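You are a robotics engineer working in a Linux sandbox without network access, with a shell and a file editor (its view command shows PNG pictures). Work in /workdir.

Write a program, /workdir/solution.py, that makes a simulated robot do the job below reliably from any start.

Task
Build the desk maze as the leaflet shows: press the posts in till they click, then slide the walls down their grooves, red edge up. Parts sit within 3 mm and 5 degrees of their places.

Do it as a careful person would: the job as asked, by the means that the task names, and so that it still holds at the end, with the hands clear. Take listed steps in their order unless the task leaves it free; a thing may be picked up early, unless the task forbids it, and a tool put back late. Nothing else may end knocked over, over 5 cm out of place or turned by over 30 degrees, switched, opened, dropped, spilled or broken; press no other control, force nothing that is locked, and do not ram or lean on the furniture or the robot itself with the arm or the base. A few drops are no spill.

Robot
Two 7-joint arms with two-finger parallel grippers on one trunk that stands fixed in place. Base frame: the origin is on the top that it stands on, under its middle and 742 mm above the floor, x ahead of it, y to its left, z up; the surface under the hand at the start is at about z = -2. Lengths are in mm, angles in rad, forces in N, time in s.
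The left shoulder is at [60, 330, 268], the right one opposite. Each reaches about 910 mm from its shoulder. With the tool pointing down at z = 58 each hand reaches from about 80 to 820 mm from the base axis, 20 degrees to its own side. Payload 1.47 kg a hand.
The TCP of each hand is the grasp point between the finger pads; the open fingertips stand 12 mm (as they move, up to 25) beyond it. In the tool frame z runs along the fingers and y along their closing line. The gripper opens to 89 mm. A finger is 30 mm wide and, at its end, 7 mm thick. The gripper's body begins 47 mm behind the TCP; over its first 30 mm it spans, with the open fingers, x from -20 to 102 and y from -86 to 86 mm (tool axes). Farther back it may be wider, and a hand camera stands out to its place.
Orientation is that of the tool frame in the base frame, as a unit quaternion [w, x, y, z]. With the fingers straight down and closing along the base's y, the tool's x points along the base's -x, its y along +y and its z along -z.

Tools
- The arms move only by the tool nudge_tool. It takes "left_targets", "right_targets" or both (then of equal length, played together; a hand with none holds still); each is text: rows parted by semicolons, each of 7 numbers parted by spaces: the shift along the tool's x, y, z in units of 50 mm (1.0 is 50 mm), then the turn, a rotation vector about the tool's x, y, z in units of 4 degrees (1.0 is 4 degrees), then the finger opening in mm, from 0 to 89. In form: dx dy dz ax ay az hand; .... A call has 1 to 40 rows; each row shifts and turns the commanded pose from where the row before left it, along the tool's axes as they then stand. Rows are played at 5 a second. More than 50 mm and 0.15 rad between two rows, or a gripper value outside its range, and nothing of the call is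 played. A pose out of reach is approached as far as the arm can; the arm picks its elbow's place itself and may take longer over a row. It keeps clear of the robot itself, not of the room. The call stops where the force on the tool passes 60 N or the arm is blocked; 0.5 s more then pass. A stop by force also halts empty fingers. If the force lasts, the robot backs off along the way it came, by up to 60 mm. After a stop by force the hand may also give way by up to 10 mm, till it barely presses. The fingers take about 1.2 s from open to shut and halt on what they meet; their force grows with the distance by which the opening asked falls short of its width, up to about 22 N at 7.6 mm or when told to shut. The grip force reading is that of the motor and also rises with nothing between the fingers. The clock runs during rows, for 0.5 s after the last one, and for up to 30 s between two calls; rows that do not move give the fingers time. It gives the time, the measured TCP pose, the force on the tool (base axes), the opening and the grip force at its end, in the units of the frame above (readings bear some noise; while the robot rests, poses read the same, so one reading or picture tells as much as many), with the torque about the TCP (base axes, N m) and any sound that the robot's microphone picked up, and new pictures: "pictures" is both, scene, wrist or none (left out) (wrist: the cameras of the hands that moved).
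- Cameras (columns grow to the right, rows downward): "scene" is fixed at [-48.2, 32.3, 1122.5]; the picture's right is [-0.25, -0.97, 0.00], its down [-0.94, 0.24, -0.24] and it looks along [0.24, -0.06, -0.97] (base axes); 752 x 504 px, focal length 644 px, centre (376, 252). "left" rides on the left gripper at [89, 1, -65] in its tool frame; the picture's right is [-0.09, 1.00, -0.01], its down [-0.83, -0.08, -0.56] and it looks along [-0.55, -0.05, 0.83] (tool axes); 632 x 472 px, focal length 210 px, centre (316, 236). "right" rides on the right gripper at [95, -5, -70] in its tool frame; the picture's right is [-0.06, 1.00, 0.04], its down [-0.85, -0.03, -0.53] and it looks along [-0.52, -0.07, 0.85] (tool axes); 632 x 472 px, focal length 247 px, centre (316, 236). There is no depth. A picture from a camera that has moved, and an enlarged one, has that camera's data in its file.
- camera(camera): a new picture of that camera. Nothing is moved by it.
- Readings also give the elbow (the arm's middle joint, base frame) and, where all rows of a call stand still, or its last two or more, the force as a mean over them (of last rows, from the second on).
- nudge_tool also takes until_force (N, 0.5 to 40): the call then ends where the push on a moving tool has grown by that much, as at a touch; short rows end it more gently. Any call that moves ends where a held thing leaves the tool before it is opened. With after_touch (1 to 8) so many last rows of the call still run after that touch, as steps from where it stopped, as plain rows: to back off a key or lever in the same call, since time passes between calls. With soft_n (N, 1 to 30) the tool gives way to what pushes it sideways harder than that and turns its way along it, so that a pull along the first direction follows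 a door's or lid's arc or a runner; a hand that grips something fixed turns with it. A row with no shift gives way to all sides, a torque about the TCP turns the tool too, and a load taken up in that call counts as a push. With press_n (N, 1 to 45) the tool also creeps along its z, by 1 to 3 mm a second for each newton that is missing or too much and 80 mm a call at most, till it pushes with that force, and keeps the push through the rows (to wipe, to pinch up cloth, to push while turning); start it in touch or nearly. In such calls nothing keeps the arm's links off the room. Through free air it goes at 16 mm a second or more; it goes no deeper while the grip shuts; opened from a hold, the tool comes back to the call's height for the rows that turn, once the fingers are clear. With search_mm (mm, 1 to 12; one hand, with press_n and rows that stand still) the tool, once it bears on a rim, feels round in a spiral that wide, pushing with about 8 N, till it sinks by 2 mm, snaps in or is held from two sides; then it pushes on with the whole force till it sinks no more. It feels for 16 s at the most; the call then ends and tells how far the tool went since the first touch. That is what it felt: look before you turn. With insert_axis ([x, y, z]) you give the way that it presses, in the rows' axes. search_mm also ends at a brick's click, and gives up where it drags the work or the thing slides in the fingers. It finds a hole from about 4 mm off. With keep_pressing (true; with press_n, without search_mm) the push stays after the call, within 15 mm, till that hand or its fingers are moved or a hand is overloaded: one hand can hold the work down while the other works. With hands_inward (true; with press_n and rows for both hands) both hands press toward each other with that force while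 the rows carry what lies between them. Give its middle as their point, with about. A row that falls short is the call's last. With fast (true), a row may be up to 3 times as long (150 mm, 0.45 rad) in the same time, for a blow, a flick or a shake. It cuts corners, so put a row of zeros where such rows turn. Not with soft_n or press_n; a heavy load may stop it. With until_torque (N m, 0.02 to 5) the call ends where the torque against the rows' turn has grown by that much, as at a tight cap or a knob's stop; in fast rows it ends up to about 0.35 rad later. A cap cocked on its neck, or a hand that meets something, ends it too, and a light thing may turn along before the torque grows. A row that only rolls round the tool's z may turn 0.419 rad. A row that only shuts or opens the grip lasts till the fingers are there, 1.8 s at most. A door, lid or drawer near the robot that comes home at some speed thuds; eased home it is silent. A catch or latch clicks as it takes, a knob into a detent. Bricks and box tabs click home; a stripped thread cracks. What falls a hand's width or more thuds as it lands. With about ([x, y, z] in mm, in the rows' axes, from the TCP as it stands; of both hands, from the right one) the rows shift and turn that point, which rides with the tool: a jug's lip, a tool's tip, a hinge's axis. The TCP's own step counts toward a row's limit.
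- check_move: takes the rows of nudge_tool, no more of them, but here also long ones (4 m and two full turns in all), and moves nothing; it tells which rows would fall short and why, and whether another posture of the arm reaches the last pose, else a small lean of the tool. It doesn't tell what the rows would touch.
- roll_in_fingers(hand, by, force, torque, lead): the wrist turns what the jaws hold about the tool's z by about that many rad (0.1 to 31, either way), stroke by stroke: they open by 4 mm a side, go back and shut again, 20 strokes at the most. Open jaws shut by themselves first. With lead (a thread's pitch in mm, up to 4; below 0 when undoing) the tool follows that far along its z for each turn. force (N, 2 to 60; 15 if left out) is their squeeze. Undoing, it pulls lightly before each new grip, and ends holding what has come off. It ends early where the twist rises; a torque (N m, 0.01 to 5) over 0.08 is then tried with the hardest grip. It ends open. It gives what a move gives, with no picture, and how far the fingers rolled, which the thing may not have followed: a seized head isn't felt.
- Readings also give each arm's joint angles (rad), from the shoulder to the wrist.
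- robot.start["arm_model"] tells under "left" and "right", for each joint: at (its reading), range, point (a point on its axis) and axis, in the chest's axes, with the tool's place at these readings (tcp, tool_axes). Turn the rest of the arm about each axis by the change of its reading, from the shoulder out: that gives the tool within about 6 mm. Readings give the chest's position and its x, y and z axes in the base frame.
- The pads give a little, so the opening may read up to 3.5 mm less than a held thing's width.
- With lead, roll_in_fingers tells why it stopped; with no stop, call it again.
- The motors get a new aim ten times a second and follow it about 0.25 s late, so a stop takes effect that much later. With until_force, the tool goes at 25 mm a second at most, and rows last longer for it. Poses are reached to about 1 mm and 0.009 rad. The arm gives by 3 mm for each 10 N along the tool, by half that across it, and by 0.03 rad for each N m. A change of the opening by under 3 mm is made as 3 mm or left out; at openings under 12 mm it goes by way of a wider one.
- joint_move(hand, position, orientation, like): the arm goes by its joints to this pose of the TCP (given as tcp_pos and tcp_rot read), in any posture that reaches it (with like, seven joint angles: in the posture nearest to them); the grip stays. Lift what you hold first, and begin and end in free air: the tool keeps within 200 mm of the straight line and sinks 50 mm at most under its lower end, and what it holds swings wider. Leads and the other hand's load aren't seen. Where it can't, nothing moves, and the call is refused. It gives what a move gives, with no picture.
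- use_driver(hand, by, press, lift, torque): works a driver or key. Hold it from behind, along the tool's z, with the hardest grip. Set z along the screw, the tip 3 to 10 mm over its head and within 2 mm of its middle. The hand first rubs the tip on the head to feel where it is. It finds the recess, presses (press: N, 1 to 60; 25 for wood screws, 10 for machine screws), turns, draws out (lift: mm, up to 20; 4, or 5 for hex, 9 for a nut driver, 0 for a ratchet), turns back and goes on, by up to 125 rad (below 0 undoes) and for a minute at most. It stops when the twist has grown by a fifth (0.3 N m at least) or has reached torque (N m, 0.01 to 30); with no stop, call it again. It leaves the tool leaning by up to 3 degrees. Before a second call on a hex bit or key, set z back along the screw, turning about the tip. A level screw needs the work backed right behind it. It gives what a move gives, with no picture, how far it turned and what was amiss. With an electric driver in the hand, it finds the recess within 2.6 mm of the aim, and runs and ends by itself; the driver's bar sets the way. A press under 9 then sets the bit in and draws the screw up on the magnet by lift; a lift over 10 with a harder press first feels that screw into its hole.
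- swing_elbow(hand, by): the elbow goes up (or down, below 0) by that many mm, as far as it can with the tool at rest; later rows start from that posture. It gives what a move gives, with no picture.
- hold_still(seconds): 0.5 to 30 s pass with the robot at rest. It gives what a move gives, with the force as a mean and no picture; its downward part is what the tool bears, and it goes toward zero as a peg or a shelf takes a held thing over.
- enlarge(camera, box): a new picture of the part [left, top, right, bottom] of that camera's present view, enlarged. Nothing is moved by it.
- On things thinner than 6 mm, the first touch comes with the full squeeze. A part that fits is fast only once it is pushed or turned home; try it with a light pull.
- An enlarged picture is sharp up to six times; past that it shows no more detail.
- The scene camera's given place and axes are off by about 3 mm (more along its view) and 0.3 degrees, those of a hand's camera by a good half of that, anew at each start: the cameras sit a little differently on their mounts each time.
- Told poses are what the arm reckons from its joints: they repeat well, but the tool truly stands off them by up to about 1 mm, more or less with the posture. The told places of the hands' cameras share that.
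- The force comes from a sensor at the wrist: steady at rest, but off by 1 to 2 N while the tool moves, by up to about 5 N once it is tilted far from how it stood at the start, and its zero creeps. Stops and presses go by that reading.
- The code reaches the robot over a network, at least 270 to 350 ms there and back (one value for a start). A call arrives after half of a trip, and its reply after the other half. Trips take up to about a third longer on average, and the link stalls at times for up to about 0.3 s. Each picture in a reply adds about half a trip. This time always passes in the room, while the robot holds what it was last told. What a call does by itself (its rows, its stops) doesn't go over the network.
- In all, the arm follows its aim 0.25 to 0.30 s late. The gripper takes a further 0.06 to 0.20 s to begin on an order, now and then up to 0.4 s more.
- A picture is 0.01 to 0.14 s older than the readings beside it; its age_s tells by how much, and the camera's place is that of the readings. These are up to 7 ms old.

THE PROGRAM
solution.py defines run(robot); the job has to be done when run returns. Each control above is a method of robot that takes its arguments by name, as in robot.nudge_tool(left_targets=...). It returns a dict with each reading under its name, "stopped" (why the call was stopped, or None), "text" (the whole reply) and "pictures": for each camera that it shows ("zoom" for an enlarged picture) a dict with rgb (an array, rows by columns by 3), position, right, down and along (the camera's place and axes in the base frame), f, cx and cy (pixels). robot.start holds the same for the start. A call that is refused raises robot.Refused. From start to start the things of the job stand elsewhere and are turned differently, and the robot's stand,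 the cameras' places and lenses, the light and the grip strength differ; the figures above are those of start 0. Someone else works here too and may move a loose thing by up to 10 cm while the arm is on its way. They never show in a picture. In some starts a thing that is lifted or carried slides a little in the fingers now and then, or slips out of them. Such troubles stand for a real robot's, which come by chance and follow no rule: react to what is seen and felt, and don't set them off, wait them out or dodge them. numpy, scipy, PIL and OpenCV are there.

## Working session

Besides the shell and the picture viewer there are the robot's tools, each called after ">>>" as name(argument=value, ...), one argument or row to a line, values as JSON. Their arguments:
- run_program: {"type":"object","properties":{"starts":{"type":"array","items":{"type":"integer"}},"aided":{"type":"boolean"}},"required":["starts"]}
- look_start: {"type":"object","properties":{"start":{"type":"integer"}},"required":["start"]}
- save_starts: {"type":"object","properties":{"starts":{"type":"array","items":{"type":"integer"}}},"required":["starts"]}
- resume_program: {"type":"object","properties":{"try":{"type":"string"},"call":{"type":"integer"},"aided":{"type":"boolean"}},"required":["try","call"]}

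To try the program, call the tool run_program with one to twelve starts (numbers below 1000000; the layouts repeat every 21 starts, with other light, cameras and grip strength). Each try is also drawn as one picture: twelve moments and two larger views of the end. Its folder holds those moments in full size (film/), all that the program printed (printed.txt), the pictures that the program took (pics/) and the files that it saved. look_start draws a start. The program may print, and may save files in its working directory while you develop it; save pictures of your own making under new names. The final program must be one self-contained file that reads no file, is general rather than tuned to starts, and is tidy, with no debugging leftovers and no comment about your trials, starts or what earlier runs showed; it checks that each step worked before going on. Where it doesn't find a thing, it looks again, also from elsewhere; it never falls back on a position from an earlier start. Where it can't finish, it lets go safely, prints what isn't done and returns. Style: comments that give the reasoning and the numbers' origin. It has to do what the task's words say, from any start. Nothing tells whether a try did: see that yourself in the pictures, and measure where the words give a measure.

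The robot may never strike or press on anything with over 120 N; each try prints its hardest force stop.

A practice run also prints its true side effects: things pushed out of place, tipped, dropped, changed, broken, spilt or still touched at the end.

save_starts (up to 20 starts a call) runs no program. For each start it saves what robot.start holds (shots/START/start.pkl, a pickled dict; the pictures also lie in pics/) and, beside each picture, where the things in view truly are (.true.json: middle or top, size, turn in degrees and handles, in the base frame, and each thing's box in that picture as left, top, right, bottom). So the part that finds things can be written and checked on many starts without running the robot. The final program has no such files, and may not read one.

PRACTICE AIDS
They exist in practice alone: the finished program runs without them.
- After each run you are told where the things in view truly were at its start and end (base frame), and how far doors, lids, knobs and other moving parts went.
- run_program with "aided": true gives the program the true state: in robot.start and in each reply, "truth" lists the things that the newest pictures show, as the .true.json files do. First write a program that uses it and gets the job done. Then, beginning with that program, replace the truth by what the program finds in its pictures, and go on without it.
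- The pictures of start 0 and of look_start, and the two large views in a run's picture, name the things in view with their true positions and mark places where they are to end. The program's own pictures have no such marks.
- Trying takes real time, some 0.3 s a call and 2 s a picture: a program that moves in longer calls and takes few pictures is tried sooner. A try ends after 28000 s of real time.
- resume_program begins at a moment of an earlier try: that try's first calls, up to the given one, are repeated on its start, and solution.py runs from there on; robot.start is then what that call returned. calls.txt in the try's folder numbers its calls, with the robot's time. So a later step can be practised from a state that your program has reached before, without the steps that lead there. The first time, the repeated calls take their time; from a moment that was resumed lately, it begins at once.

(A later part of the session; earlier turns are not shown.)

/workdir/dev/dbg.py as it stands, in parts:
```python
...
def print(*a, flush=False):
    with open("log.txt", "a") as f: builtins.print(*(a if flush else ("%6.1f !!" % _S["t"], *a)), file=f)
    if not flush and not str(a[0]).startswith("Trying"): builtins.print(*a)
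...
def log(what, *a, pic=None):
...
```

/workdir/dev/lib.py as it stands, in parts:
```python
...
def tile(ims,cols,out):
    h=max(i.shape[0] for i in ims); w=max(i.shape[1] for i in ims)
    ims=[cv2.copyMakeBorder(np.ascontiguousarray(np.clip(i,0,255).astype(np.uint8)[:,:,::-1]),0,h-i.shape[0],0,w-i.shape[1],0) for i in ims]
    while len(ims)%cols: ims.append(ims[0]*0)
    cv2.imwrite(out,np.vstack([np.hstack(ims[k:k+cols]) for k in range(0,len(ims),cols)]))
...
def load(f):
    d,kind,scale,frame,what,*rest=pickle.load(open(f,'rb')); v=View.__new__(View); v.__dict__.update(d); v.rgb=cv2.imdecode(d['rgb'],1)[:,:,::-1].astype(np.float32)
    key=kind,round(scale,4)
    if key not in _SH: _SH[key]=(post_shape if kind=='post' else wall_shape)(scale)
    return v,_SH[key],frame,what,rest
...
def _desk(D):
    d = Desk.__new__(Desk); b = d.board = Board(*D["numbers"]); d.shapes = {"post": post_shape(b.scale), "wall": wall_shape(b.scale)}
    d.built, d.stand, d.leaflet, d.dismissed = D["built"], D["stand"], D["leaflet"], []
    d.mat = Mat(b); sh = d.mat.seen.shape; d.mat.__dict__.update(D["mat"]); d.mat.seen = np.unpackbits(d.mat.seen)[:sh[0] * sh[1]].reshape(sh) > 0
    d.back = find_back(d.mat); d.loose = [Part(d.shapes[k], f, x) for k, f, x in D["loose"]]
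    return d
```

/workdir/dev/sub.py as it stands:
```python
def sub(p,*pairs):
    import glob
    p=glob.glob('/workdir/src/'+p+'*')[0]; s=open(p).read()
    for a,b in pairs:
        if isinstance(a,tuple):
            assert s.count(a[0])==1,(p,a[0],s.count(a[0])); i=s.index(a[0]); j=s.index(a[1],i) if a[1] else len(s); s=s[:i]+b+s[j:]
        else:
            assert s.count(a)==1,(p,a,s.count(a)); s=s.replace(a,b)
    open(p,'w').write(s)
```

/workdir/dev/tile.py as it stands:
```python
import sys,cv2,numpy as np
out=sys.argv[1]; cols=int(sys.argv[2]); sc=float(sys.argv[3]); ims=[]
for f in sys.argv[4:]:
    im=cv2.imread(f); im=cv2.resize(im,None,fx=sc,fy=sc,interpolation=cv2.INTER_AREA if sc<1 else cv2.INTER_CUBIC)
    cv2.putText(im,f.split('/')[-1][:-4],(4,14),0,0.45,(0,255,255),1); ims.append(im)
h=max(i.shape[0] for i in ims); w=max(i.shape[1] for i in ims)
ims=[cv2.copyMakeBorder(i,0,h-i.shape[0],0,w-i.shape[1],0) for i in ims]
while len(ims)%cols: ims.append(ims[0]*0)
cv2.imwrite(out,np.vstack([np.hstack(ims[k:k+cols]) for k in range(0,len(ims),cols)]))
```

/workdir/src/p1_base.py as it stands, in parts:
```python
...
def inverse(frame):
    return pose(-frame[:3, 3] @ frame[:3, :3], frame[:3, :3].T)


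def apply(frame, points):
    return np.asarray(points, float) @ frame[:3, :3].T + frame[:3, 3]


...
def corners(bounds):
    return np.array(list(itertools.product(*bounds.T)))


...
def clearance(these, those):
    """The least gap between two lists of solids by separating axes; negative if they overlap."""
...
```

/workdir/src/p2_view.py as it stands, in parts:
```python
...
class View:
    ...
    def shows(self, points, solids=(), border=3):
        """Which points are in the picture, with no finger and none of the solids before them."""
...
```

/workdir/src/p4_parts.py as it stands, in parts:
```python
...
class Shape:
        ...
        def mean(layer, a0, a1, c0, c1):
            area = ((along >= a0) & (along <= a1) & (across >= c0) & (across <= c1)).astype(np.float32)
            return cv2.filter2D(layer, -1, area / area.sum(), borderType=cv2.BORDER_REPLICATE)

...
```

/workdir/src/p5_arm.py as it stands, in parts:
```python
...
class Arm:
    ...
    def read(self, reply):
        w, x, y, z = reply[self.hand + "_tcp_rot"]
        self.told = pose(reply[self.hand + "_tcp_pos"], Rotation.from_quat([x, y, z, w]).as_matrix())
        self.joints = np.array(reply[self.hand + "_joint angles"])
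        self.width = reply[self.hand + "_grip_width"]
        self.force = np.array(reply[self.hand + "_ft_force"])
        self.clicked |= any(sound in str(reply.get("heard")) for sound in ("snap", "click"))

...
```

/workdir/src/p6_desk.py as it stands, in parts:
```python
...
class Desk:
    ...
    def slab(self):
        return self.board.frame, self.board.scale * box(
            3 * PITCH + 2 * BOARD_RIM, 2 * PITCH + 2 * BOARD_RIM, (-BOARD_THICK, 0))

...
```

```bash
cd /workdir; cat src/p4*.py; cat dev/dbg.py; cat dev/lib.py; cat dev/e12.py; cat dev/mk.py
```

```text
# -------------------------------------------------------------------------- the parts

FITS = 0.58  # the picture of a part bears out 0.7 or more of its edges, that of another thing under 0.5
OUTER, INNER, RED = range(3)  # kinds of edges: white on a darker ground, white on white, red on anything


class Shape:
    """A part as white and red boxes, with points along their edges for fitting.

    The origin is the middle of the part's body and z points to its red face.
    """

    def __init__(self, kind, white, red, scale, spacing):
        self.kind = kind
        self.boxes = scale * np.array([*white, *red])
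        self.bounds = np.array([self.boxes.min((0, 1)), self.boxes.max((0, 1))])
        self.size = self.bounds[1] - self.bounds[0]
        rows = []
        for k, bounds in enumerate(self.boxes):
            is_red = k >= len(white)
            others = np.delete(self.boxes, k, 0)[is_red * len(white):]
            for along, a, b in itertools.product(range(3), (0, 1), (0, 1)):
                u, v = (along + 1) % 3, (along + 2) % 3
                low, high = bounds[:, along]
                gap = spacing / 2 if high - low < 15 else spacing  # short edges fix the ends
                count = int((high - low) / gap) if high - low > 1 else 0
                for t in (np.arange(count) + 1) / (count + 1):
                    point = np.zeros(3)
                    point[[along, u, v]] = low + t * (high - low), bounds[a, u], bounds[b, v]
                    faces = (2 * a - 1) * np.eye(3)[u], (2 * b - 1) * np.eye(3)[v]
                    if not ((others[:, 0] < point + 0.01) & (point - 0.01 < others[:, 1])).all(1).any():
                        rows.append((point, np.eye(3)[along], faces, is_red))
        self.points, self.tangents, self.faces, self.red = (np.array(c) for c in zip(*rows))

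    def edges(self, view, frame, every=1):
        """The edge points that face the camera, their outward normals in the picture, and their kinds."""
        eye = apply(inverse(frame), view.eye)
        facing = (np.einsum("nkd,nd->nk", self.faces, eye - self.points) > 0).sum(1)
        chosen = np.flatnonzero((facing == 1) | (facing == 2) & ~self.red)[::every]
        chosen = chosen[~crossed(self.points[chosen], eye, self.boxes)]
        points, tangents = self.points[chosen], self.tangents[chosen]
        out = unit(np.cross(tangents, eye - points))
        out *= np.where(np.sum(out * self.faces[chosen].sum(1), 1, keepdims=True) < 0, -1, 1)
        backed = crossed(2 * (points + 0.4 * out) - eye, eye, self.boxes) | (facing[chosen] == 2)
        # An edge and the eye span a plane; its normal, in the camera's axes, is that of the edge's image.
        normals = unit(out @ (inverse(view.frame) @ frame)[:2, :3].T)
        return points, normals, np.where(self.red[chosen], RED, np.where(backed, INNER, OUTER))


def post_shape(scale):
    top, half = HEIGHT / 2, WIDTH / 2
    signs = list(itertools.product((-1, 1), repeat=2))
    ribs = [box((a * GROOVE / 2, a * half), (b * GROOVE / 2, b * half), (-top, top - CAP)) for a, b in signs]
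    # The peg's last 2.5 mm taper to half its width.
    core = [box(CORE, CORE, (2.5 - top - PEG, top - CAP)), box(CORE / 2, CORE / 2, (-top - PEG, 0.9 - top - PEG))]
    caps = [box((a * CORE / 2, a * half), (b * CORE / 2, b * half), (top - CAP, top)) for a, b in signs]
    return Shape("post", ribs + core, caps + [box(CORE, CORE, (top - CAP, top))], scale, 1.2)


def wall_shape(scale):
    top = HEIGHT / 2
    white = [box(WALL_BODY, WIDTH, (-top, top - CAP)), box(WALL_LENGTH, TONGUE, (-top, top - CAP))]
    return Shape("wall", white, [box(WALL_BODY, WIDTH, (top - CAP, top))], scale, 2.0)


def nudged(frame, axes, change):
    """`frame` shifted along and turned about `axes` by the six numbers of `change`."""
    return pose(frame[:3, 3] + axes @ change[:3], rotation(axes @ change[3:]) @ frame[:3, :3])


def edge_layers(view):
    """Brightness and redness. White stands out best in the red channel, as the mat is green."""
    return np.log(view.rgb[..., 0] + 8), 2 * np.clip(redness(view.rgb), 0.1, 0.9)


def strength(white, red, kinds):
    """How well a fall in brightness or redness suits an edge. In shade, white may be the darker side."""
    return np.where(kinds == RED, red, np.maximum(white, np.where(kinds == INNER, -1, -0.4) * white))


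def match_part(view, shape, guesses, axes, spread, solids):
    """Slide each guess over a coarse map of the picture's edges: [(score, guess, shift along axes)]."""
    cell = max(shape.size.max() / 55 * view.pixels_per_mm(guesses[0][:3, 3]), 1.0)
    small = [cv2.resize(layer, None, fx=1 / cell, fy=1 / cell, interpolation=cv2.INTER_AREA)
             for layer in edge_layers(view)]
    slopes = [(cv2.Sobel(layer, -1, 1, 0) + 1j * cv2.Sobel(layer, -1, 0, 1)) / -4 for layer in small]
    known = cv2.resize(view.covered([grown(solid, 1.5) for solid in solids]), small[0].shape[::-1])
    maps = np.full((3, 24, *np.add(known.shape, 2)), 0.15, np.float32)
    for kind, k in itertools.product(range(3), range(24)):
        falls = [(slope * np.exp(-1j * k * np.pi / 12)).real for slope in slopes]
        white, red = (fall * (fall / (np.abs(slope) + 1e-6)) ** 10 for fall, slope in zip(falls, slopes))
        answer = np.tanh(np.maximum(strength(white, red, kind), 0) / 0.25).astype(np.float32)
        answer = cv2.GaussianBlur(cv2.dilate(answer, None), (0, 0), 0.8)
        maps[kind, k, 1:-1, 1:-1] = np.where(known, 0.15 + 0.3 * answer, answer)  # those edges are spoken for

    middle = guesses[0][:3, 3]
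    effect = (view.project(middle + axes.T) - view.project(middle)).T * spread[:3] / cell
    reach = np.ceil(np.abs(effect).sum(1)).astype(int)
    steps = np.mgrid[-reach[0]:reach[0] + 1, -reach[1]:reach[1] + 1].reshape(2, -1).T
    shifts = steps @ np.linalg.pinv(effect).T
    steps, shifts = (column[np.abs(shifts).max(1) <= 1] for column in (steps, shifts))
    matches = []
    for guess in guesses:
        points, normals, kinds = shape.edges(view, guess, every=3)
        cells = ((view.project(apply(guess, points)) + 0.5) // cell).astype(int) + 1
        columns, rows = (np.clip(cells[:, k] + steps[:, k, None], 0, maps.shape[3 - k] - 1) for k in (0, 1))
        directions = np.round(bearing(normals.T) * 12 / np.pi).astype(int) % 24
        score = maps[kinds, directions, rows, columns] @ weights(normals) - 0.02 * np.sum(shifts ** 2, 1)
        matches.append((score.max(), guess, shifts[score.argmax()] * spread[:3]))
    return sorted(matches, key=lambda match: -match[0])


def lengthwise(normals):
    """Which edge points belong to the long sides. Those fit wherever the part has slid along them."""
    return np.abs(normals @ np.linalg.eigh(normals.T @ normals)[1][:, 1]) > 0.9


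def weights(normals):
    """Weights that give the ends as much say as the long sides."""
    sides = lengthwise(normals)
    return 0.5 / np.where(sides, sides.sum(), (~sides).sum())


def fit_part(view, shape, guesses, axes, spread, solids=(), tries=2):
    """Lay a part's edges on those of the picture.

    `spread` says how far the part may be from a guess, along and about `axes`. The
    guesses that match best are refined by least squares on the edges found nearby.
    Returns the best pose and the share of its edges that the picture bears out.
    """
    density = view.pixels_per_mm(guesses[0][:3, 3])
    spread = np.asarray(spread, float)
    layers = [cv2.GaussianBlur(layer, (0, 0), max(0.15 * density, 0.9)) for layer in edge_layers(view)]

    def refine(guess, change):
        for reach in (shape.size.max() / 25, shape.size.max() / 40, 1.0, 0.7, 0.7):
            frame = nudged(guess, axes, change)
            points, normals, kinds = shape.edges(view, frame)
            shown = view.shows(apply(frame, points), solids, border=6)
            columns, rows = view.project(apply(frame, points[shown])).round().astype(int).T
            shown[shown] = (kinds[shown] != INNER) | (view.rgb[rows, columns, 0] < 246)  # lost in the glare
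            points, normals, kinds = points[shown], normals[shown], kinds[shown]
            if len(points) < 25:
                return guess, 0.0
            pixels = view.project(apply(frame, points))
            offsets = np.linspace(-1, 1, 41) * max(reach * density, 2.5)
            inner, outer = ((pixels + (offsets[:, None, None] + gap) * normals).astype(np.float32)
                            for gap in (-1.5, 1.5))
            slope = strength(*(cv2.remap(layer, inner, None, cv2.INTER_LINEAR, borderMode=cv2.BORDER_REPLICATE)
                               - cv2.remap(layer, outer, None, cv2.INTER_LINEAR, borderMode=cv2.BORDER_REPLICATE)
                               for layer in layers), kinds)
            # Of several edges within reach, a near one goes before a stronger one.
            crests = (slope[1:-1] >= slope[:-2]) & (slope[1:-1] > slope[2:]) & (slope[1:-1] > 0.05)
            merit = crests * np.tanh(slope[1:-1] / 0.2) * (1 - 0.7 * (offsets[1:-1, None] / offsets[-1]) ** 2)
            found, trust = offsets[1:-1][merit.argmax(0)], merit.max(0)

            def misfit(x):
                moved = view.project(apply(nudged(guess, axes, x), points)) - pixels
                across = (np.sum(moved * normals, 1) - found) / density / 0.15
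                # Points on one edge err alike, so all of them count as some 20 sightings.
                return np.r_[np.sign(across) * np.sqrt(np.log1p(across ** 2) * trust * 20 / len(points)),
                             2 * x / spread]

            change = least_squares(misfit, change, x_scale=spread, max_nfev=12).x
        borne_out = np.minimum(2 * trust, 1) * (np.abs(found) < max(0.35 * density, 1))
        sides = lengthwise(normals)
        return nudged(guess, axes, change), np.sqrt(np.prod([borne_out[group].sum() / max(group.sum(), 8)
                                                            for group in (sides, ~sides)]))

    return max((refine(guess, np.r_[moved, 0, 0, 0])
                for _, guess, moved in match_part(view, shape, guesses, axes, spread, solids)[:tries]),
               key=lambda fit: fit[1])


def resting_poses(shape, frame, eye, levels, pitches=(0,), roll_step=90):
    """Ways in which a part that is seen about like `frame` may rest on one of these levels."""
    long = shape.size.argmax()
    flat = turn(y=np.pi / 2) if long == 2 else np.eye(4)  # its length along x
    # A post's four sides are alike but not its ends; a wall's ends are alike but not its sides.
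    rolls = np.arange(0, 90 if long == 2 else 360, roll_step)
    yaws = bearing(frame[:, long]) / DEG + np.add.outer((0, 180)[:1 + (long == 2)], np.arange(-28, 29, 7)).ravel()
    ray = apply(frame, shape.bounds.mean(0)) - eye
    poses = []
    for level, yaw, pitch, roll in itertools.product(levels, yaws, pitches, rolls):
        turned = turn(z=yaw * DEG) @ turn(y=pitch * DEG) @ turn(x=roll * DEG) @ flat
        height = level + np.abs(turned[2, :3]) @ shape.size / 2
        poses.append(shift(*(eye + ray * (height - eye[2]) / ray[2])) @ turned @ shift(*-shape.bounds.mean(0)))
    return poses


def locate_part(view, shape, frame, levels, solids):
    """Fit a loose part that is near `frame`: first as lying level; then as propped, raised or on its end."""
    reach = max(shape.size.max() / 4, 14)
    level = fit_part(view, shape, resting_poses(shape, frame, view.eye, levels),
                     np.eye(3), (reach, reach, 0.5, 0.02, 0.02, 0.15), solids, tries=3)
    if level[1] > 0.72:
        return level
    guesses = (resting_poses(shape, frame, view.eye, levels, (*range(-35, 36, 7), 90), 15)
               + resting_poses(shape, frame, view.eye, max(levels) + np.array([WIDTH, HEIGHT])))
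    propped = fit_part(view, shape, guesses, np.eye(3), (reach, reach, 5, 0.2, 0.2, 0.2), solids, tries=6)
    return propped if propped[1] > level[1] + 0.1 else level


def spot_walls(view, level, scale):
    """Poses of walls that stand on `level`, found by their red tops."""
    red = redness(cv2.GaussianBlur(view.rgb, (0, 0), 0.6))
    found = []
    for frame, length, width, fill, colours in patches(view, red > 0.4, level + HEIGHT * scale):
        if (abs(length / scale - WALL_BODY) < 9 and 7 < width / scale < 19 and fill > 0.6
                and np.median(redness(colours)) > 0.5):
            found.append(frame @ shift(z=-HEIGHT / 2 * scale))
    return found


def spot_bars(view, centre, half, length, width):
    """White bars of this size on the level of `centre`: [(pose, contrast)], x along the bar.

    A bar counts by the least of its contrasts to the strips along both sides and
    across both ends, so longer or broader white things do not answer.
    """
    step = length / 20
    image, to_base = view.flattened(shift(*centre), half, step)
    # White is bright in both red and blue; the mat and the board are dark in both.
    dim, bright = np.moveaxis(np.log(np.sort(image[..., ::2], 2) + 8), 2, 0).copy()
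    size = int((length / 2 + 18) / step)
    y, x = np.mgrid[-size:size + 1, -size:size + 1] * step
    angles = np.arange(18) * 10 * DEG
    scores = []
    for angle in angles:
        along, across = x * np.cos(angle) + y * np.sin(angle), y * np.cos(angle) - x * np.sin(angle)

        def mean(layer, a0, a1, c0, c1):
            area = ((along >= a0) & (along <= a1) & (across >= c0) & (across <= c1)).astype(np.float32)
            return cv2.filter2D(layer, -1, area / area.sum(), borderType=cv2.BORDER_REPLICATE)

        a, c = length / 2, width / 2
        inside = np.min([mean(dim, k * a / 3.3, (k + 2) * a / 3.3, 1 - c, c - 1) for k in (-3, -1, 1)], 0)
        around = np.sort([mean(bright, -a, a, c + 5, c + 10), mean(bright, -a, a, -c - 10, -c - 5),
                          mean(bright, a + 8, a + 14, -c, c), mean(bright, -a - 14, -a - 8, -c, c)], 0)
        scores.append(inside - 0.6 * around[3] - 0.4 * around[2])
    best, which = np.max(scores, 0), np.argmax(scores, 0)
    tops = (best == ndimage.maximum_filter(best, 17)) & (best > 0.1)
    return [(pose(to_base((c, r))) @ turn(z=angles[which[r, c]]), best[r, c]) for r, c in np.argwhere(tops)]


_S = {"t": 0, "n": 0}
import builtins
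def print(*a, flush=False):
    with open("log.txt", "a") as f: builtins.print(*(a if flush else ("%6.1f !!" % _S["t"], *a)), file=f)
    if not flush and not str(a[0]).startswith("Trying"): builtins.print(*a)
np.set_printoptions(precision=2, suppress=True, linewidth=200)
def _f(x):
    if isinstance(x, (float, np.floating)): return "%.2f" % x
    if isinstance(x, dict): return _f(list(x.values()))
    if isinstance(x, (list, tuple)): return "(" + ",".join(_f(v) for v in x) + ")"
    if isinstance(x, np.ndarray): return "[" + " ".join("%.2f" % v if abs(v) < 10 else "%.1f" % v for v in x.flat) + "]"
    return str(x)
def log(what, *a, pic=None):
    if what is None:
        r, h = a; _S["t"] = r["t"]; _S.setdefault("t0", r["t"])
        if r["t"] - _S["t0"] > _S.get("cap", 3000): raise RuntimeError("time cap")
        st = r["stopped"] or ""
        if (r.get("heard") and "snap" != r.get("heard")) or (st and "as much as was asked" not in st):
            print("%6.1f   .. %s %s heard=%s F=%s w=%s" % (r["t"], r[h + "_tcp_pos"], st[:130], r.get("heard"), r[h + "_ft_force"], r[h + "_grip_width"]), flush=True)
        for l in r["text"].split("\n"):
            if l.strip() and not l.startswith(("left_", "right_", "t:", "chest", "left joints allow", "right joints allow", "stopped", "the left tool went", "the right tool went", "heard", "head pan", "stops so far")): print("         >>", l[:200], flush=True)
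        return
    name = ""
    if pic:
        v, shape, frame = pic[:3]; im = np.ascontiguousarray(np.clip(v.rgb, 0, 255).astype(np.uint8)[:, :, ::-1])
        _S["n"] += 1; name = "d%03d" % _S["n"]
        import pickle
        T = [t for t in _S.get("truth") or [] if shape.kind in t["name"]]; tr = None
        if T:
            c = apply(frame, shape.bounds.mean(0)); tr = min(T, key=lambda t: np.linalg.norm(np.array(t["centre"]) - c)); e = np.array(tr["centre"]) - c
            a += ("true", np.round(e @ pic[4][:3, :3] if len(pic) > 4 else e, 1))
        v.truth = tr
        d = dict(v.__dict__); d["rgb"] = cv2.imencode(".jpg", im, [cv2.IMWRITE_JPEG_QUALITY, 97, cv2.IMWRITE_JPEG_SAMPLING_FACTOR, cv2.IMWRITE_JPEG_SAMPLING_FACTOR_444])[1]
        pickle.dump((d, shape.kind, shape.bounds[1, 2] / 18, frame, what, *pic[3:]), open(name + ".pkl", "wb"))
        p, n, r = shape.edges(v, frame)
        for q, rr in zip(v.project(apply(frame, p)), r):
            cv2.circle(im, (int(q[0] * 8), int(q[1] * 8)), 12, [(255,0,0),(255,0,255),(255,255,0)][rr], -1, cv2.LINE_AA, 3)
        cv2.putText(im, name, (4, 20), 0, 0.7, (0, 255, 255), 2); cv2.imwrite(name + ".jpg", im)
    print("%6.1f %s %s %s" % (_S["t"], what, " ".join(_f(x) for x in a), name), flush=True)
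_run = run
def run(robot):
    import traceback
    class R:
        def __getattr__(self, k):
            f = getattr(robot, k)
            if k not in ("enlarge", "camera"): return f
            def g(**kw):
                r = f(**kw); _S["truth"] = r.get("truth"); return r
            return g
    try: _run(R())
    except RuntimeError as e: print(e)
    except Exception:
        print(traceback.format_exc()[-700:], flush=True); raise
def _dump(b):
    d = b.desk
    return dict(numbers=d.board.numbers, built=copy.deepcopy(d.built), loose=[(p.shape.kind, p.frame, p.distance) for p in d.loose], stand=d.stand, leaflet=d.leaflet,
                mat=dict(d.mat.__dict__, seen=np.packbits(d.mat.seen)), plan=b.plan, arms={h: (a.offset, a.mount) for h, a in b.arms.items()})
def _desk(D):
    d = Desk.__new__(Desk); b = d.board = Board(*D["numbers"]); d.shapes = {"post": post_shape(b.scale), "wall": wall_shape(b.scale)}
    d.built, d.stand, d.leaflet, d.dismissed = D["built"], D["stand"], D["leaflet"], []
    d.mat = Mat(b); sh = d.mat.seen.shape; d.mat.__dict__.update(D["mat"]); d.mat.seen = np.unpackbits(d.mat.seen)[:sh[0] * sh[1]].reshape(sh) > 0
    d.back = find_back(d.mat); d.loose = [Part(d.shapes[k], f, x) for k, f, x in D["loose"]]
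    return d
_put = Builder.put
def _put2(self, kind, place):
    import pickle
    if place in self.desk.built[kind]: return
    _put(self, kind, place); pickle.dump(_dump(self), open("state%04d.pkl" % _S["t"], "wb"))
Builder.put = _put2
def _restore(b, f):
    import pickle
    D = pickle.load(open(f, "rb")) if isinstance(f, str) else pickle.loads(f); b.desk = b.planner.desk = _desk(D); b.plan = D["plan"]
    for h, a in b.arms.items(): a.offset, a.mount = D["arms"][h]
import glob,pickle,sys,time,json
for _f in sorted(glob.glob('/workdir/src/p*.py')): exec(compile(open(_f).read(),_f,'exec'))
np.set_printoptions(precision=2,suppress=True,linewidth=170)
def data(s):
    L=pickle.load(open(f'/workdir/data/s{s}.pkl','rb')); V={}
    for k,p in L.items():
        if isinstance(p,dict):
            v=View(p); v.hand=k.split('_')[0]; v.tool=pose(*p['tcp']); V[k]=v
            v.screens=[(v.tool,b) for b in finger_boxes(89)] if 'finger_boxes' in globals() else [(v.tool,box(32,(s*43,s*62),(-50,13))) for s in(1,-1)]
    return L,V
def calib(s):
    L,V=data(s); z=np.mean([L[h+'_touch'][0][2] for h in HANDS])-fingertip(30)
    b=find_board(V['right_p1'],z) or find_board(V['left_p1'],z) or find_board(V['left_v1'],z)
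    vs=[V[h+k] for h in HANDS for k in('_c0','_c180')]
    b,c=calibrate(vs,b,{h:L[h+'_touch'][0][2]-fingertip(30) if s!=36 else 7.5 for h in HANDS}); r=getattr(calibrate,'rms',0)
    for v in V.values(): v.frame=c[v.hand][0]@v.told@c[v.hand][1]
    return L,V,b,c,r
def loadpic(f,c=np.eye(4)):
    f=f[:-4] if f.endswith('.png') else f
    p=json.load(open(f+'.json')); p['rgb']=cv2.imread(f+'.png')[:,:,::-1]; return View(p,np.eye(4),c)
def tile(ims,cols,out):
    h=max(i.shape[0] for i in ims); w=max(i.shape[1] for i in ims)
    ims=[cv2.copyMakeBorder(np.ascontiguousarray(np.clip(i,0,255).astype(np.uint8)[:,:,::-1]),0,h-i.shape[0],0,w-i.shape[1],0) for i in ims]
    while len(ims)%cols: ims.append(ims[0]*0)
    cv2.imwrite(out,np.vstack([np.hstack(ims[k:k+cols]) for k in range(0,len(ims),cols)]))
def rayv(v,uv):
    f=(np.array(uv,float)-v.centre)/v.f; return unit(v.frame[:3,:2]@f+v.frame[:3,2])
def tri(*obs):
    A=np.zeros((3,3));b=np.zeros(3)
    for v,uv in obs:
        d=rayv(v,uv);M=np.eye(3)-np.outer(d,d);A+=M;b+=M@v.eye
    return np.linalg.solve(A,b)
def draw(v,shape,frame,solids=(),im=None,col=None):
    im=np.ascontiguousarray(v.rgb.copy()) if im is None else im
    p,n,r=shape.outline(v,frame,solids)
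    for q,rr in zip(v.project(apply(frame,p)),r):
        cv2.circle(im,(int(round(q[0]*8)),int(round(q[1]*8))),10,col or ((0,255,255) if rr else (0,0,255)),-1,cv2.LINE_AA,3)
    return im
class FakeArm:
    def __init__(s,st,h): s.hand=h; s.chain=Chain(st,h); s.part=None; s.joints=s.chain.rest; s.width=12
    solids=Arm.solids
def fake(s):
    D=pickle.load(open('/workdir/data/desks.pkl','rb'))[s]; d=Desk.__new__(Desk); b=d.board=Board(*D['numbers'])
    d.shapes={"post":post_shape(b.scale),"wall":wall_shape(b.scale)}; d.built={"post":list(CORNERS),"wall":[]}; d.stand=D['stand']; d.leaflet=D['leaflet']; d.mat=Mat(b); d.mat.seen=D['seen']; d.back=find_back(d.mat)
    T=pickle.load(open(f'/workdir/data/s{s}.pkl','rb'))['truth']; d.loose=[]
    for t in T:
        if t['name']=='short wall': p=Part(d.shapes['wall'],shift(*t['centre'][:2],b.table+18*b.scale)@turn(z=t['yaw']*DEG)); p.rating=1; d.loose.append(p)
    for k,f,r in D['loose']:
        if k=='post' and r>0.24: p=Part(d.shapes['post'],f); p.rating=r; d.loose.append(p)
    st=pickle.load(open('/workdir/shots/0/start.pkl','rb')); pl=Planner({h:FakeArm(st,h) for h in HANDS}); pl.desk=d
    return d,pl
def load(f):
    d,kind,scale,frame,what,*rest=pickle.load(open(f,'rb')); v=View.__new__(View); v.__dict__.update(d); v.rgb=cv2.imdecode(d['rgb'],1)[:,:,::-1].astype(np.float32)
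    key=kind,round(scale,4)
    if key not in _SH: _SH[key]=(post_shape if kind=='post' else wall_shape)(scale)
    return v,_SH[key],frame,what,rest
_SH={}
def draw(v,shape,frame,text=''):
    im=np.ascontiguousarray(v.rgb.copy()); p,n,k=shape.edges(v,frame)
    for q,kk in zip(v.project(apply(frame,p)),k): cv2.circle(im,(int(round(q[0]*8)),int(round(q[1]*8))),10,[(0,0,255),(255,0,255),(0,255,255)][kk],-1,cv2.LINE_AA,3)
    cv2.putText(im,text,(4,22),0,0.8,(255,255,0),2); return im
def log(*a,**k): pass
def _desk(D):
    d = Desk.__new__(Desk); b = d.board = Board(*D["numbers"]); d.shapes = {"post": post_shape(b.scale), "wall": wall_shape(b.scale)}
    d.built, d.stand, d.leaflet, d.dismissed = D["built"], D["stand"], D["leaflet"], []
    d.mat = Mat(b); sh = d.mat.seen.shape; d.mat.__dict__.update(D["mat"]); d.mat.seen = np.unpackbits(d.mat.seen)[:sh[0] * sh[1]].reshape(sh) > 0
    d.back = find_back(d.mat); d.loose = [Part(d.shapes[k], f, x) for k, f, x in D["loose"]]
    return d

_run0=_run
def _run(robot):
    import os,glob
    robot.start.update({k:v for k,v in _M.items() if k not in robot.start})
    r=robot.hold_still(seconds=0.5); robot.start.update(r); _S["cap"]=900
    s=os.getcwd().split('_')[-1]
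    f=min((f for f in glob.glob('/workdir/runs/*_%s/state*.pkl'%s)),key=lambda f:(abs(int(f[-8:-4])+1-r['t'])>2,-int(f.split('/')[-2][:3]) if abs(int(f[-8:-4])+1-r['t'])<=2 else abs(int(f[-8:-4])-r['t'])))
    print(f,r['t'],flush=True)
    def survey(self): _restore(self,f); [self.desk.mat.tints.setdefault(h,list(self.desk.mat.tints.values())[0]) for h in HANDS]
    Builder.survey=survey
    _run0(robot)
# python dev/mk.py [final | extra.py]
import sys,glob,re
s=''.join(open(f).read() for f in sorted(glob.glob('/workdir/src/p*.py')))
if sys.argv[1:]==['final']:
    s=''.join(l for l in s.splitlines(True) if not re.match(r'\s*log\(',l))
else:
    s+=open('/workdir/dev/dbg.py').read()+''.join(open(f).read() for f in sys.argv[1:])
open('/workdir/solution.py','w').write(s); compile(s,'solution.py','exec'); print(s.count('\n'),'lines')
```

```bash
cd /workdir/dev; cat lg.sh ll.sh at.py t20.py t22.py sm.py; ls ../runs/028_start102 | grep -v '^d' | head -40; grep -n "examine post \[58\|examine post \[59" ../runs/028_start102/log.txt | head -5
```

```text
#!/bin/bash
# lg.sh run t0 t1 [grep -v pattern]
awk -v a=$2 -v b=$3 '{if($1+0>0)t=$1+0} t>=a && t<=b' /workdir/runs/$1/log.txt | grep -v "${4:-XXXX}" | sed 's/  */ /g; s/; the commanded pose.*//; s/Trying again: //' | cut -c1-${W:-135}
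#!/bin/bash
W=${W:-125} ./lg.sh $1 ${2:-0} ${3:-99999} "inspect\|tops\|near\|settled\|sits\|take \|lowered \[\|felt\|socket\|pressed" | grep -v "examine.* 0\.[0-4][0-9] \(true.*\)\?d" | sed 's/ (\[.*)//; s/true \[.*\] d/d/; s/) \([0-9]\) \[.*/) \1/' | head -${4:-60}
# at.py run [t]: call number at the last BUILT before t
import sys
r='/workdir/runs/'+sys.argv[1]; T=float(sys.argv[2]) if sys.argv[2:] else 1e9
t=max(float(l.split()[0]) for l in open(r+'/log.txt') if ' BUILT ' in l and float(l.split()[0])<=T)
print(sys.argv[1],t,[l.strip() for l in open(r+'/calls.txt') if l[0].isdigit() and abs(float(l.split()[1])-t)<0.11][:1])
exec(open('lib.py').read())
ims=[]
for r in sorted(glob.glob('../runs/02[35]_*')):
    f=sorted(glob.glob(r+'/state*.pkl'))
    if not f: continue
    d=_desk(pickle.load(open(f[0],'rb'))); m=d.mat; im=np.ascontiguousarray(np.dstack([m.seen*120.]*3))
    for fr,b in [d.leaflet,d.slab()]+d.stand+getattr(d,'back',[]):
        p=((apply(inverse(m.plane)@fr,corners(b))[:,:2]+m.HALF)/2).astype(np.int32); cv2.polylines(im,[cv2.convexHull(p)],True,(255,255,0),2)
    im=cv2.resize(im[::-1,50:-50],None,fx=.5,fy=.5,interpolation=cv2.INTER_AREA); cv2.putText(im,r[-2:],(4,22),0,0.8,(255,255,0),2); ims.append(im)
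tile(ims,4,'../view/a.png')
exec(open('lib.py').read())
rng=np.random.default_rng(1)

for s in eval(sys.argv[1]):
    d,pl=fake(s); d.built['post']=list(NODES); d.built['wall']=[e for e in EDGES if leaflet_step(e)==4]; d.loose=d.parts('wall')[::2]; sc=d.board.scale
    for _ in range(300):
        p=Part(d.shapes['wall'],d.mat.plane@shift(rng.uniform(-140,140),rng.uniform(120,170),6*sc)@turn(z=rng.uniform(-.3,.3))@turn(x=np.pi/2*rng.choice((-1,1))))
        if clearance([p.solid],[d.slab(),d.leaflet]+[q.solid for q in d.loose])>0: break
    else: print(s,'no room'); continue
    d.loose.append(p); t=time.time(); out=''
    for k in range(4):
        c=pl.pick(p,20)
        if c: out+=' pick %.1f'%c[0].cost; break
        r=pl.dragging(p)
        if not r: out+=' NONE'; break
        out+=' %s %s'%(r[0].arm.hand,(r[1]@d.board.frame[:3,:2]).round()); p.frame=shift(*r[1])@p.frame
    print(s,out,'%.0fs'%(time.time()-t),flush=True)
import sys,glob,re,collections
for d in sorted(sum([glob.glob('/workdir/runs/'+a+'*') for a in sys.argv[1:]],[])):
    L=open(d+'/log.txt').read().split('\n'); T=collections.OrderedDict(); nb=0; tb=0
    for l in L:
        if ' BUILT ' in l: nb+=1; tb=l.split()[0]
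        if '!!' in l and 'missing' not in l and 'is built' not in l:
            m=l.split('!! ')[1].replace('Trying again: ','').replace('; the commanded pose is now the measured one','')[:64]; T.setdefault(m,[]).append(l.split('.')[0].strip())
    print(d.split('/')[-1],'built',nb,'at',tb,'CRASH' if any('Error' in l for l in L) else '')
    for m,t in T.items(): print('   ',m,'x%d'%len(t) if len(t)>4 else '',' '.join(t[:4]))
calls.txt
film
film.png
log.txt
pics
printed.txt
solution.py
state0182.pkl
state0253.pkl
state0326.pkl
state0393.pkl
state0499.pkl
state0608.pkl
state0726.pkl
154: 817.2 examine post [586.4 257.3 -0.36] [0.83 -11.4 -10.2] [-1.00 0.00 0.00] 0.78 d055
164: 879.3 examine post [586.5 257.4 -0.35] [-1.12 -5.27 0.02] [-1.00 0.00 0.00] 0.75 d065
169: 885.2 examine post [585.1 258.1 -0.37] [-4.60 -17.0 -10.3] [-1.00 0.00 -0.00] 0.67 d069
189:1001.0 examine post [586.6 257.9 -0.36] [-1.06 -2.83 0.01] [-1.00 0.00 -0.00] 0.70 d089
264:1407.3 examine post [586.6 257.5 -0.35] [-0.96 -3.17 0.03] [-1.00 0.00 -0.00] 0.82 d161
```

```bash
cd /workdir/dev; cat > t20.py <<'E'
exec(open('lib.py').read())
ims=[]
for r in sorted(glob.glob('../runs/%s*'%sys.argv[1])):
    f=sorted(glob.glob(r+'/state*.pkl'))
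    if not f: continue
    d=_desk(pickle.load(open(f[0],'rb'))); m=d.mat; im=np.ascontiguousarray(np.dstack([m.seen*120.]*3))
    for fr,b in [d.leaflet,d.slab()]+d.stand+getattr(d,'back',[])+[p.solid for p in d.loose]:
        p=((apply(inverse(m.plane)@fr,corners(b))[:,:2]+m.HALF)/2).astype(np.int32); cv2.polylines(im,[cv2.convexHull(p)],True,(255,255,0),2)
    im=cv2.resize(im[::-1,50:-50],None,fx=.55,fy=.55,interpolation=cv2.INTER_AREA); cv2.putText(im,r[-3:],(4,22),0,0.8,(255,255,0),2); ims.append(im)
tile(ims,4,'../view/a.png')
E
python t20.py 028; python tile.py ../view/b.png 3 0.7 ../runs/028_start102/d055.jpg ../runs/028_start102/d054.jpg ../runs/028_start102/d161.jpg
python - <<'E'
exec(open('lib.py').read())
v,sh,fr,what,rest=load('../runs/028_start102/d055.pkl')
o=rest[-1]
print([round(clearance([(fr,sh.bounds)],[x]),1) for x in o][:8], v.shows(apply(fr,sh.points),o).mean())
E
```

```text
[np.float64(-10.6), 30, 30, 30, 30, 30, 30, 30] 0.4483173076923077
```

View /workdir/view/a.png

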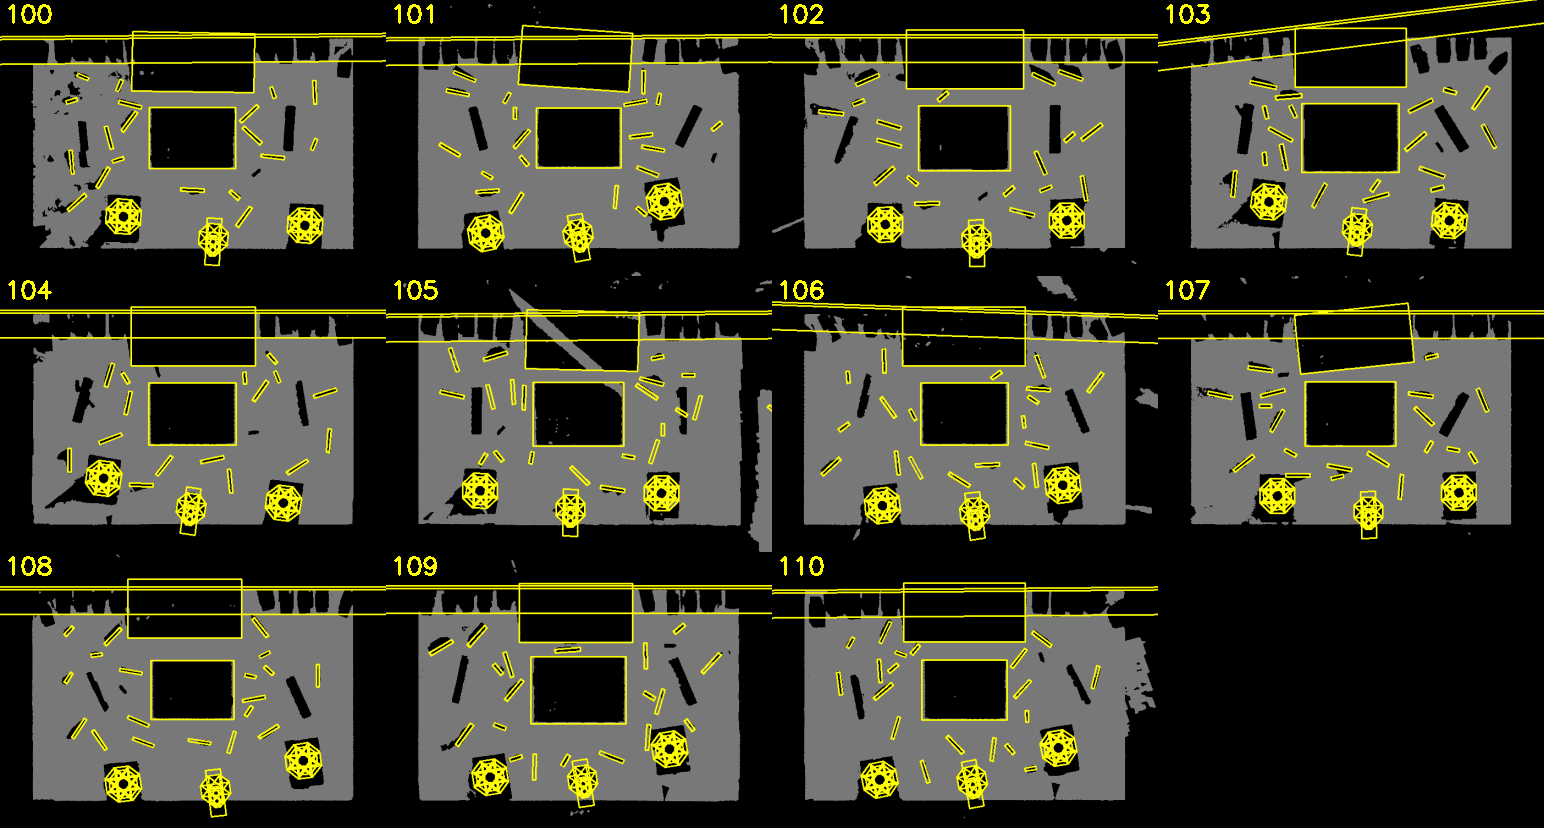

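View /workdir/view/b.png

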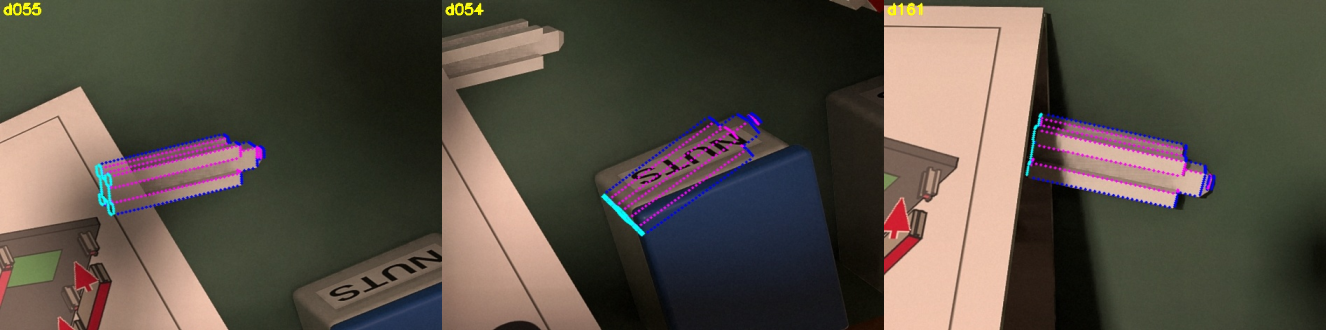

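```bash
cd /workdir/dev; grep -n "examine post \[4[0-9]\.[0-9] " ../runs/028_start101/log.txt | head -3; W=170 ./lg.sh 028_start109 0 9999 | grep -n -B8 -m1 "set down" ; W=170 ./lg.sh 028_start103 0 9999 | grep -B8 -m1 "no free" ; grep -i -h "refus" ../runs/028_*/calls.txt | cut -c1-260 | head -5; tail -5 ../runs/028_start109/calls.txt | cut -c1-400
```

```text
114: 581.5 examine post [43.1 -239.2 -1.70] [0.88 -0.75 0.02] [-1.00 -0.00 0.00] 0.83 d032
116: 592.2 examine post [42.6 -239.4 -1.73] [-0.57 -0.25 -0.03] [-1.00 0.00 0.00] 0.84 d033
118: 603.2 examine post [42.7 -239.3 -1.69] [0.11 0.11 0.04] [-1.00 0.00 0.00] 0.82 d034
15- 163.7 pressed 18.00 False [-0.26 -0.10 1.38] [0.10 0.40 -0.10] 
16- 166.3 pressed 30.00 True [-0.46 0.30 -0.02] [0.00 0.50 0.60] 
17- 169.6 sits [-0.05 0.21 -0.32] 
18- 169.6 BUILT post (1,0) 
19- 169.6 fetch post [113.0 231.7 6.43] left 4.58 (False,0,-0.44,0.00,-12,6.00) 0 [1.24 -0.76 0.00 2.90 -0.06 1.43 -0.13] 
20- 181.7 examine post [116.2 231.7 6.48] [3.25 -0.03 0.05] [-1.00 0.00 -0.00] 0.78 d005
21- 181.7 take left 8.75 (False,1,-0.61,0.00,0,6.00) 0 
22- 197.5 gripped -0.95 12.80 12.72 [0.18 -0.64 -0.48] 
23: 199.6 set down [387.3 323.3 30.0] 
 459.8 examine post [218.5 362.4 -0.11] [3.98 2.24 0.04] [-1.00 0.00 -0.00] 0.79 d022
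 459.8 take left 6.41 (False,1,-0.26,0.00,0,6.00) 0 
 474.8 gripped 0.53 0.00 12.99 [-0.46 0.05 0.14] 
 476.7 !! the fingers have missed the post
 479.1 fetch post [170.0 -270.6 -0.15] right 9.91 (True,1,-0.44,0.00,11,6.00) 0 [0.41 -0.79 -0.00 2.94 0.03 1.43 0.05] 
 489.9 examine post [173.9 -272.5 2.47] [5.96 0.17 2.62] [-0.99 -0.01 0.11] 0.76 d023
 489.9 take right 9.56 (True,0,-0.44,0.00,-11,6.00) 0 
 511.1 gripped -0.59 48.10 47.63 [0.40 0.34 -0.68] 
 513.3 !! there is no free spot on the table
787 1606.1 s nudge_tool
788 1612.0 s nudge_tool
789 1618.0 s nudge_tool
790 1623.8 s nudge_tool
791 1629.8 s nudge_tool
```

```bash
cd /workdir/dev; cat > ed.py <<'E'
from sub import sub
sub('p5',("""            except self.robot.Refused:
                return False""","""            except self.robot.Refused as refusal:
                log("refused", str(refusal)[:200], self.joints, posture, goal[:3, 3])
                return False"""))
E
python ed.py; sed -i 's/_S\["cap"\]=900/_S["cap"]=_CAP/' e12.py; echo '_CAP=120' > cap.py; python mk.py model.py cap.py e12.py; python at.py 028_start109
```

```text
2137 lines
028_start109 1298.9 ['719 1298.9 s nudge_tool']
```

>>> resume_program(
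  try="028_start109",
  call=719,
)

```text
start 109: the program ran to its end; ended at 1419 s after 239 calls; force stops 0; side effects: dm wall is still touched; picture: runs/029_start109/film.png
truly, at the start (base frame, mm): short wall middle [573.0, 297.0, 19.0], turned -49.0 degrees; short wall middle [63.0, -115.0, 19.0], turned 61.0 degrees; short wall middle [554.0, 433.0, 19.0], turned 112.0 degrees; short wall middle [408.0, -296.0, 19.0], turned -8.0 degrees; short wall middle [454.0, 201.0, 19.0], turned 9.0 degrees; short wall middle [114.0, -257.0, 19.0], turned 168.0 degrees; short wall middle [358.0, 196.0, 19.0], turned -49.0 degrees; short wall middle [236.0, -321.0, 19.0], turned 155.0 degrees; short wall middle [226.0, 398.0, 19.0], turned 134.0 degrees; short wall middle [472.0, -20.0, 19.0], turned -95.0 degrees; short wall middle [71.0, 165.0, 19.0], turned -10.0 degrees; short wall middle [345.0, -527.0, 19.0], turned 128.0 degrees; grooved post middle [449.0, 244.0, 6.0], turned 25.0 degrees; grooved post middle [81.0, 55.0, 6.0], turned -47.0 degrees; grooved post middle [240.0, 269.0, 6.0], turned 45.0 degrees; grooved post middle [429.0, -390.0, 6.0], turned -108.0 degrees
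truly, at the end (base frame, mm): short wall middle [295.0, 122.0, 36.0], turned -9.0 degrees; short wall middle [347.0, -195.0, 36.0], turned -9.0 degrees; short wall middle [406.0, -154.0, 36.0], turned 81.0 degrees; short wall middle [436.0, 47.0, 36.0], turned 81.0 degrees; short wall middle [421.0, -53.0, 36.0], turned 81.0 degrees; short wall middle [339.0, -368.0, 126.0], turned 35.0 degrees; short wall middle [278.0, 21.0, 36.0], turned -9.0 degrees; short wall middle [246.0, -179.0, 36.0], turned 171.0 degrees; short wall middle [395.0, 106.0, 36.0], turned 171.0 degrees; short wall middle [220.0, -23.0, 65.0], turned 81.0 degrees; short wall middle [236.0, 79.0, 36.0], turned 81.0 degrees; short wall middle [364.0, -95.0, 36.0], turned 171.0 degrees; grooved post middle [344.0, 114.0, 32.0], turned 171.0 degrees; grooved post middle [212.0, -71.0, 32.0], turned 171.0 degrees; grooved post middle [329.0, 13.0, 32.0], turned 171.0 degrees; grooved post middle [228.0, 29.0, 32.0], turned 171.0 degrees
time cap
```

```bash
cd /workdir/dev; cut -c1-330 ../runs/029_start109/log.txt | head -14; W=170 ./lg.sh 028_start109 1200 1300
```

```text
/workdir/runs/028_start109/state1298.pkl 1291.2
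   0.0 fetch wall [114.2 -257.0 19.1] right 6.72 (False,0,-0.61,0.00,-42,6.00) 0 [0.13 -0.63 0.00 2.87 0.19 1.49 0.27] 
1300.1 examine wall [114.2 -257.7 19.1] [-1.62 0.07 -0.07] [-0.01 0.00 1.00] 0.79 d001
1300.1 take right 6.80 (False,0,-0.61,0.00,-42,6.00) 0 
1315.2 gripped 0.12 12.80 12.72 [-0.11 -0.07 -0.31] 
1317.1 set down [264.5 -501.2 40.4] 
1317.1 refused it found no way there; nothing moved [0.12 -0.63 0.00 2.87 0.19 1.49 0.26] [-1.92 -1.35 0.84 3.08 1.42 1.59 1.22] [265.2 -501.2 140.4] 
1318.8 refused it found no way there; nothing moved [-0.16 -0.73 0.11 2.90 0.37 1.51 0.41] [-1.92 -1.35 0.84 3.08 1.42 1.59 1.22] [265.2 -501.2 140.4] 
1320.6 refused it found no way there; nothing moved [-0.44 -0.83 0.22 2.93 0.53 1.51 0.55] [-1.92 -1.35 0.84 3.08 1.42 1.59 1.22] [265.2 -501.2 140.4] 
1322.3 refused it found no way there; nothing moved [-0.72 -0.93 0.34 2.96 0.70 1.52 0.70] [-1.92 -1.35 0.84 3.08 1.42 1.59 1.22] [265.2 -501.2 140.4] 
1324.1 refused it found no way there; nothing moved [-1.09 -1.06 0.52 2.98 0.91 1.58 0.79] [-1.92 -1.35 0.84 3.08 1.42 1.59 1.22] [265.2 -501.2 140.4] 
1325.7 refused it found no way there; nothing moved [-1.28 -1.10 0.56 3.02 1.04 1.51 0.97] [-1.92 -1.35 0.84 3.08 1.42 1.59 1.22] [265.2 -501.2 140.4] 
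1325.7 refused it found no way there; nothing moved [-1.28 -1.10 0.56 3.02 1.04 1.51 0.97] [-1.63 -1.24 0.72 3.05 1.24 1.58 1.08] [288.8 -430.7 145.7] 
1325.7 refused it found no way there; nothing moved [-1.28 -1.10 0.56 3.02 1.04 1.51 0.97] [-1.92 -1.35 0.84 3.08 1.42 1.59 1.22] [265.2 -501.2 140.4] 
1201.2 lowered [0.13 0.80 0.50] [0.10 -0.80 0.10] 
1204.5 sits 60 1.00 
1204.5 BUILT wall ((3,1),(3,2)) 
1204.5 fetch wall [71.6 164.8 19.1] left 2.84 (False,0,-0.14,-0.21,0,6.00) 0 [1.40 -0.82 0.00 2.93 0.07 1.28 1.22] 
1218.6 examine wall [71.7 165.1 19.1] [0.10 0.33 -0.03] [-0.00 0.00 1.00] 0.83 d064
1218.6 take left 2.84 (False,0,-0.14,-0.21,0,6.00) 0 
1232.9 gripped -0.20 12.80 12.72 [-0.23 0.08 0.06] 
1238.6 inspect wall [-0.26 0.28 -0.55] [0.02 -0.35 0.18] 0.75 d065
1238.6 tops ((0,0),(1,0)) left [1.01 0.74 0.00] [0.36 0.86 0.00] 
1243.7 inspect wall [0.04 0.11 -0.72] [-0.00 0.06 -0.21] 0.72 d066
1243.7 near True [0.64 0.54 0.00] 
1246.0 settled [-0.86 -0.09 40.5] [-0.18 -0.10 -0.10] 
1250.5 lowered [0.16 0.49 0.16] [0.50 0.20 -0.60] 
1253.8 sits 60 1.00 
1253.8 BUILT wall ((0,0),(1,0)) 
1253.8 fetch wall [471.7 -19.4 19.1] right 3.49 (False,0,0.00,0.00,20,3.00) 0 [0.67 0.29 0.00 1.93 0.00 0.92 2.33] 
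1263.8 examine wall [471.7 -20.0 19.2] [-0.54 -0.15 0.08] [-0.00 0.01 1.00] 0.89 d067
1263.8 take right 3.52 (False,0,0.00,0.00,20,3.00) 0 
1276.5 gripped 0.20 12.80 12.72 [-0.14 -0.13 0.47] 
1284.1 inspect wall [-0.52 -0.60 -0.50] [-0.03 -0.04 0.05] 0.83 d068
1284.1 tops ((1,0),(2,0)) right [-0.30 0.04 0.00] [-0.46 0.24 0.00] 
1289.0 inspect wall [-0.05 0.86 0.17] [0.01 -0.05 0.03] 0.87 d069
1289.0 near False [-0.30 0.04 0.00] 
1291.1 settled [-0.02 -0.01 40.2] [-0.07 0.12 -0.01] 
1295.6 lowered [-0.53 0.01 0.48] [-0.20 -0.70 0.20] 
1298.9 sits 60 1.00 
1298.9 BUILT wall ((1,0),(2,0)) 
1298.9 fetch wall [114.2 -257.0 19.1] right 6.72 (False,0,-0.61,0.00,-42,6.00) 0 [0.13 -0.63 0.00 2.87 0.19 1.49 0.27] 
```

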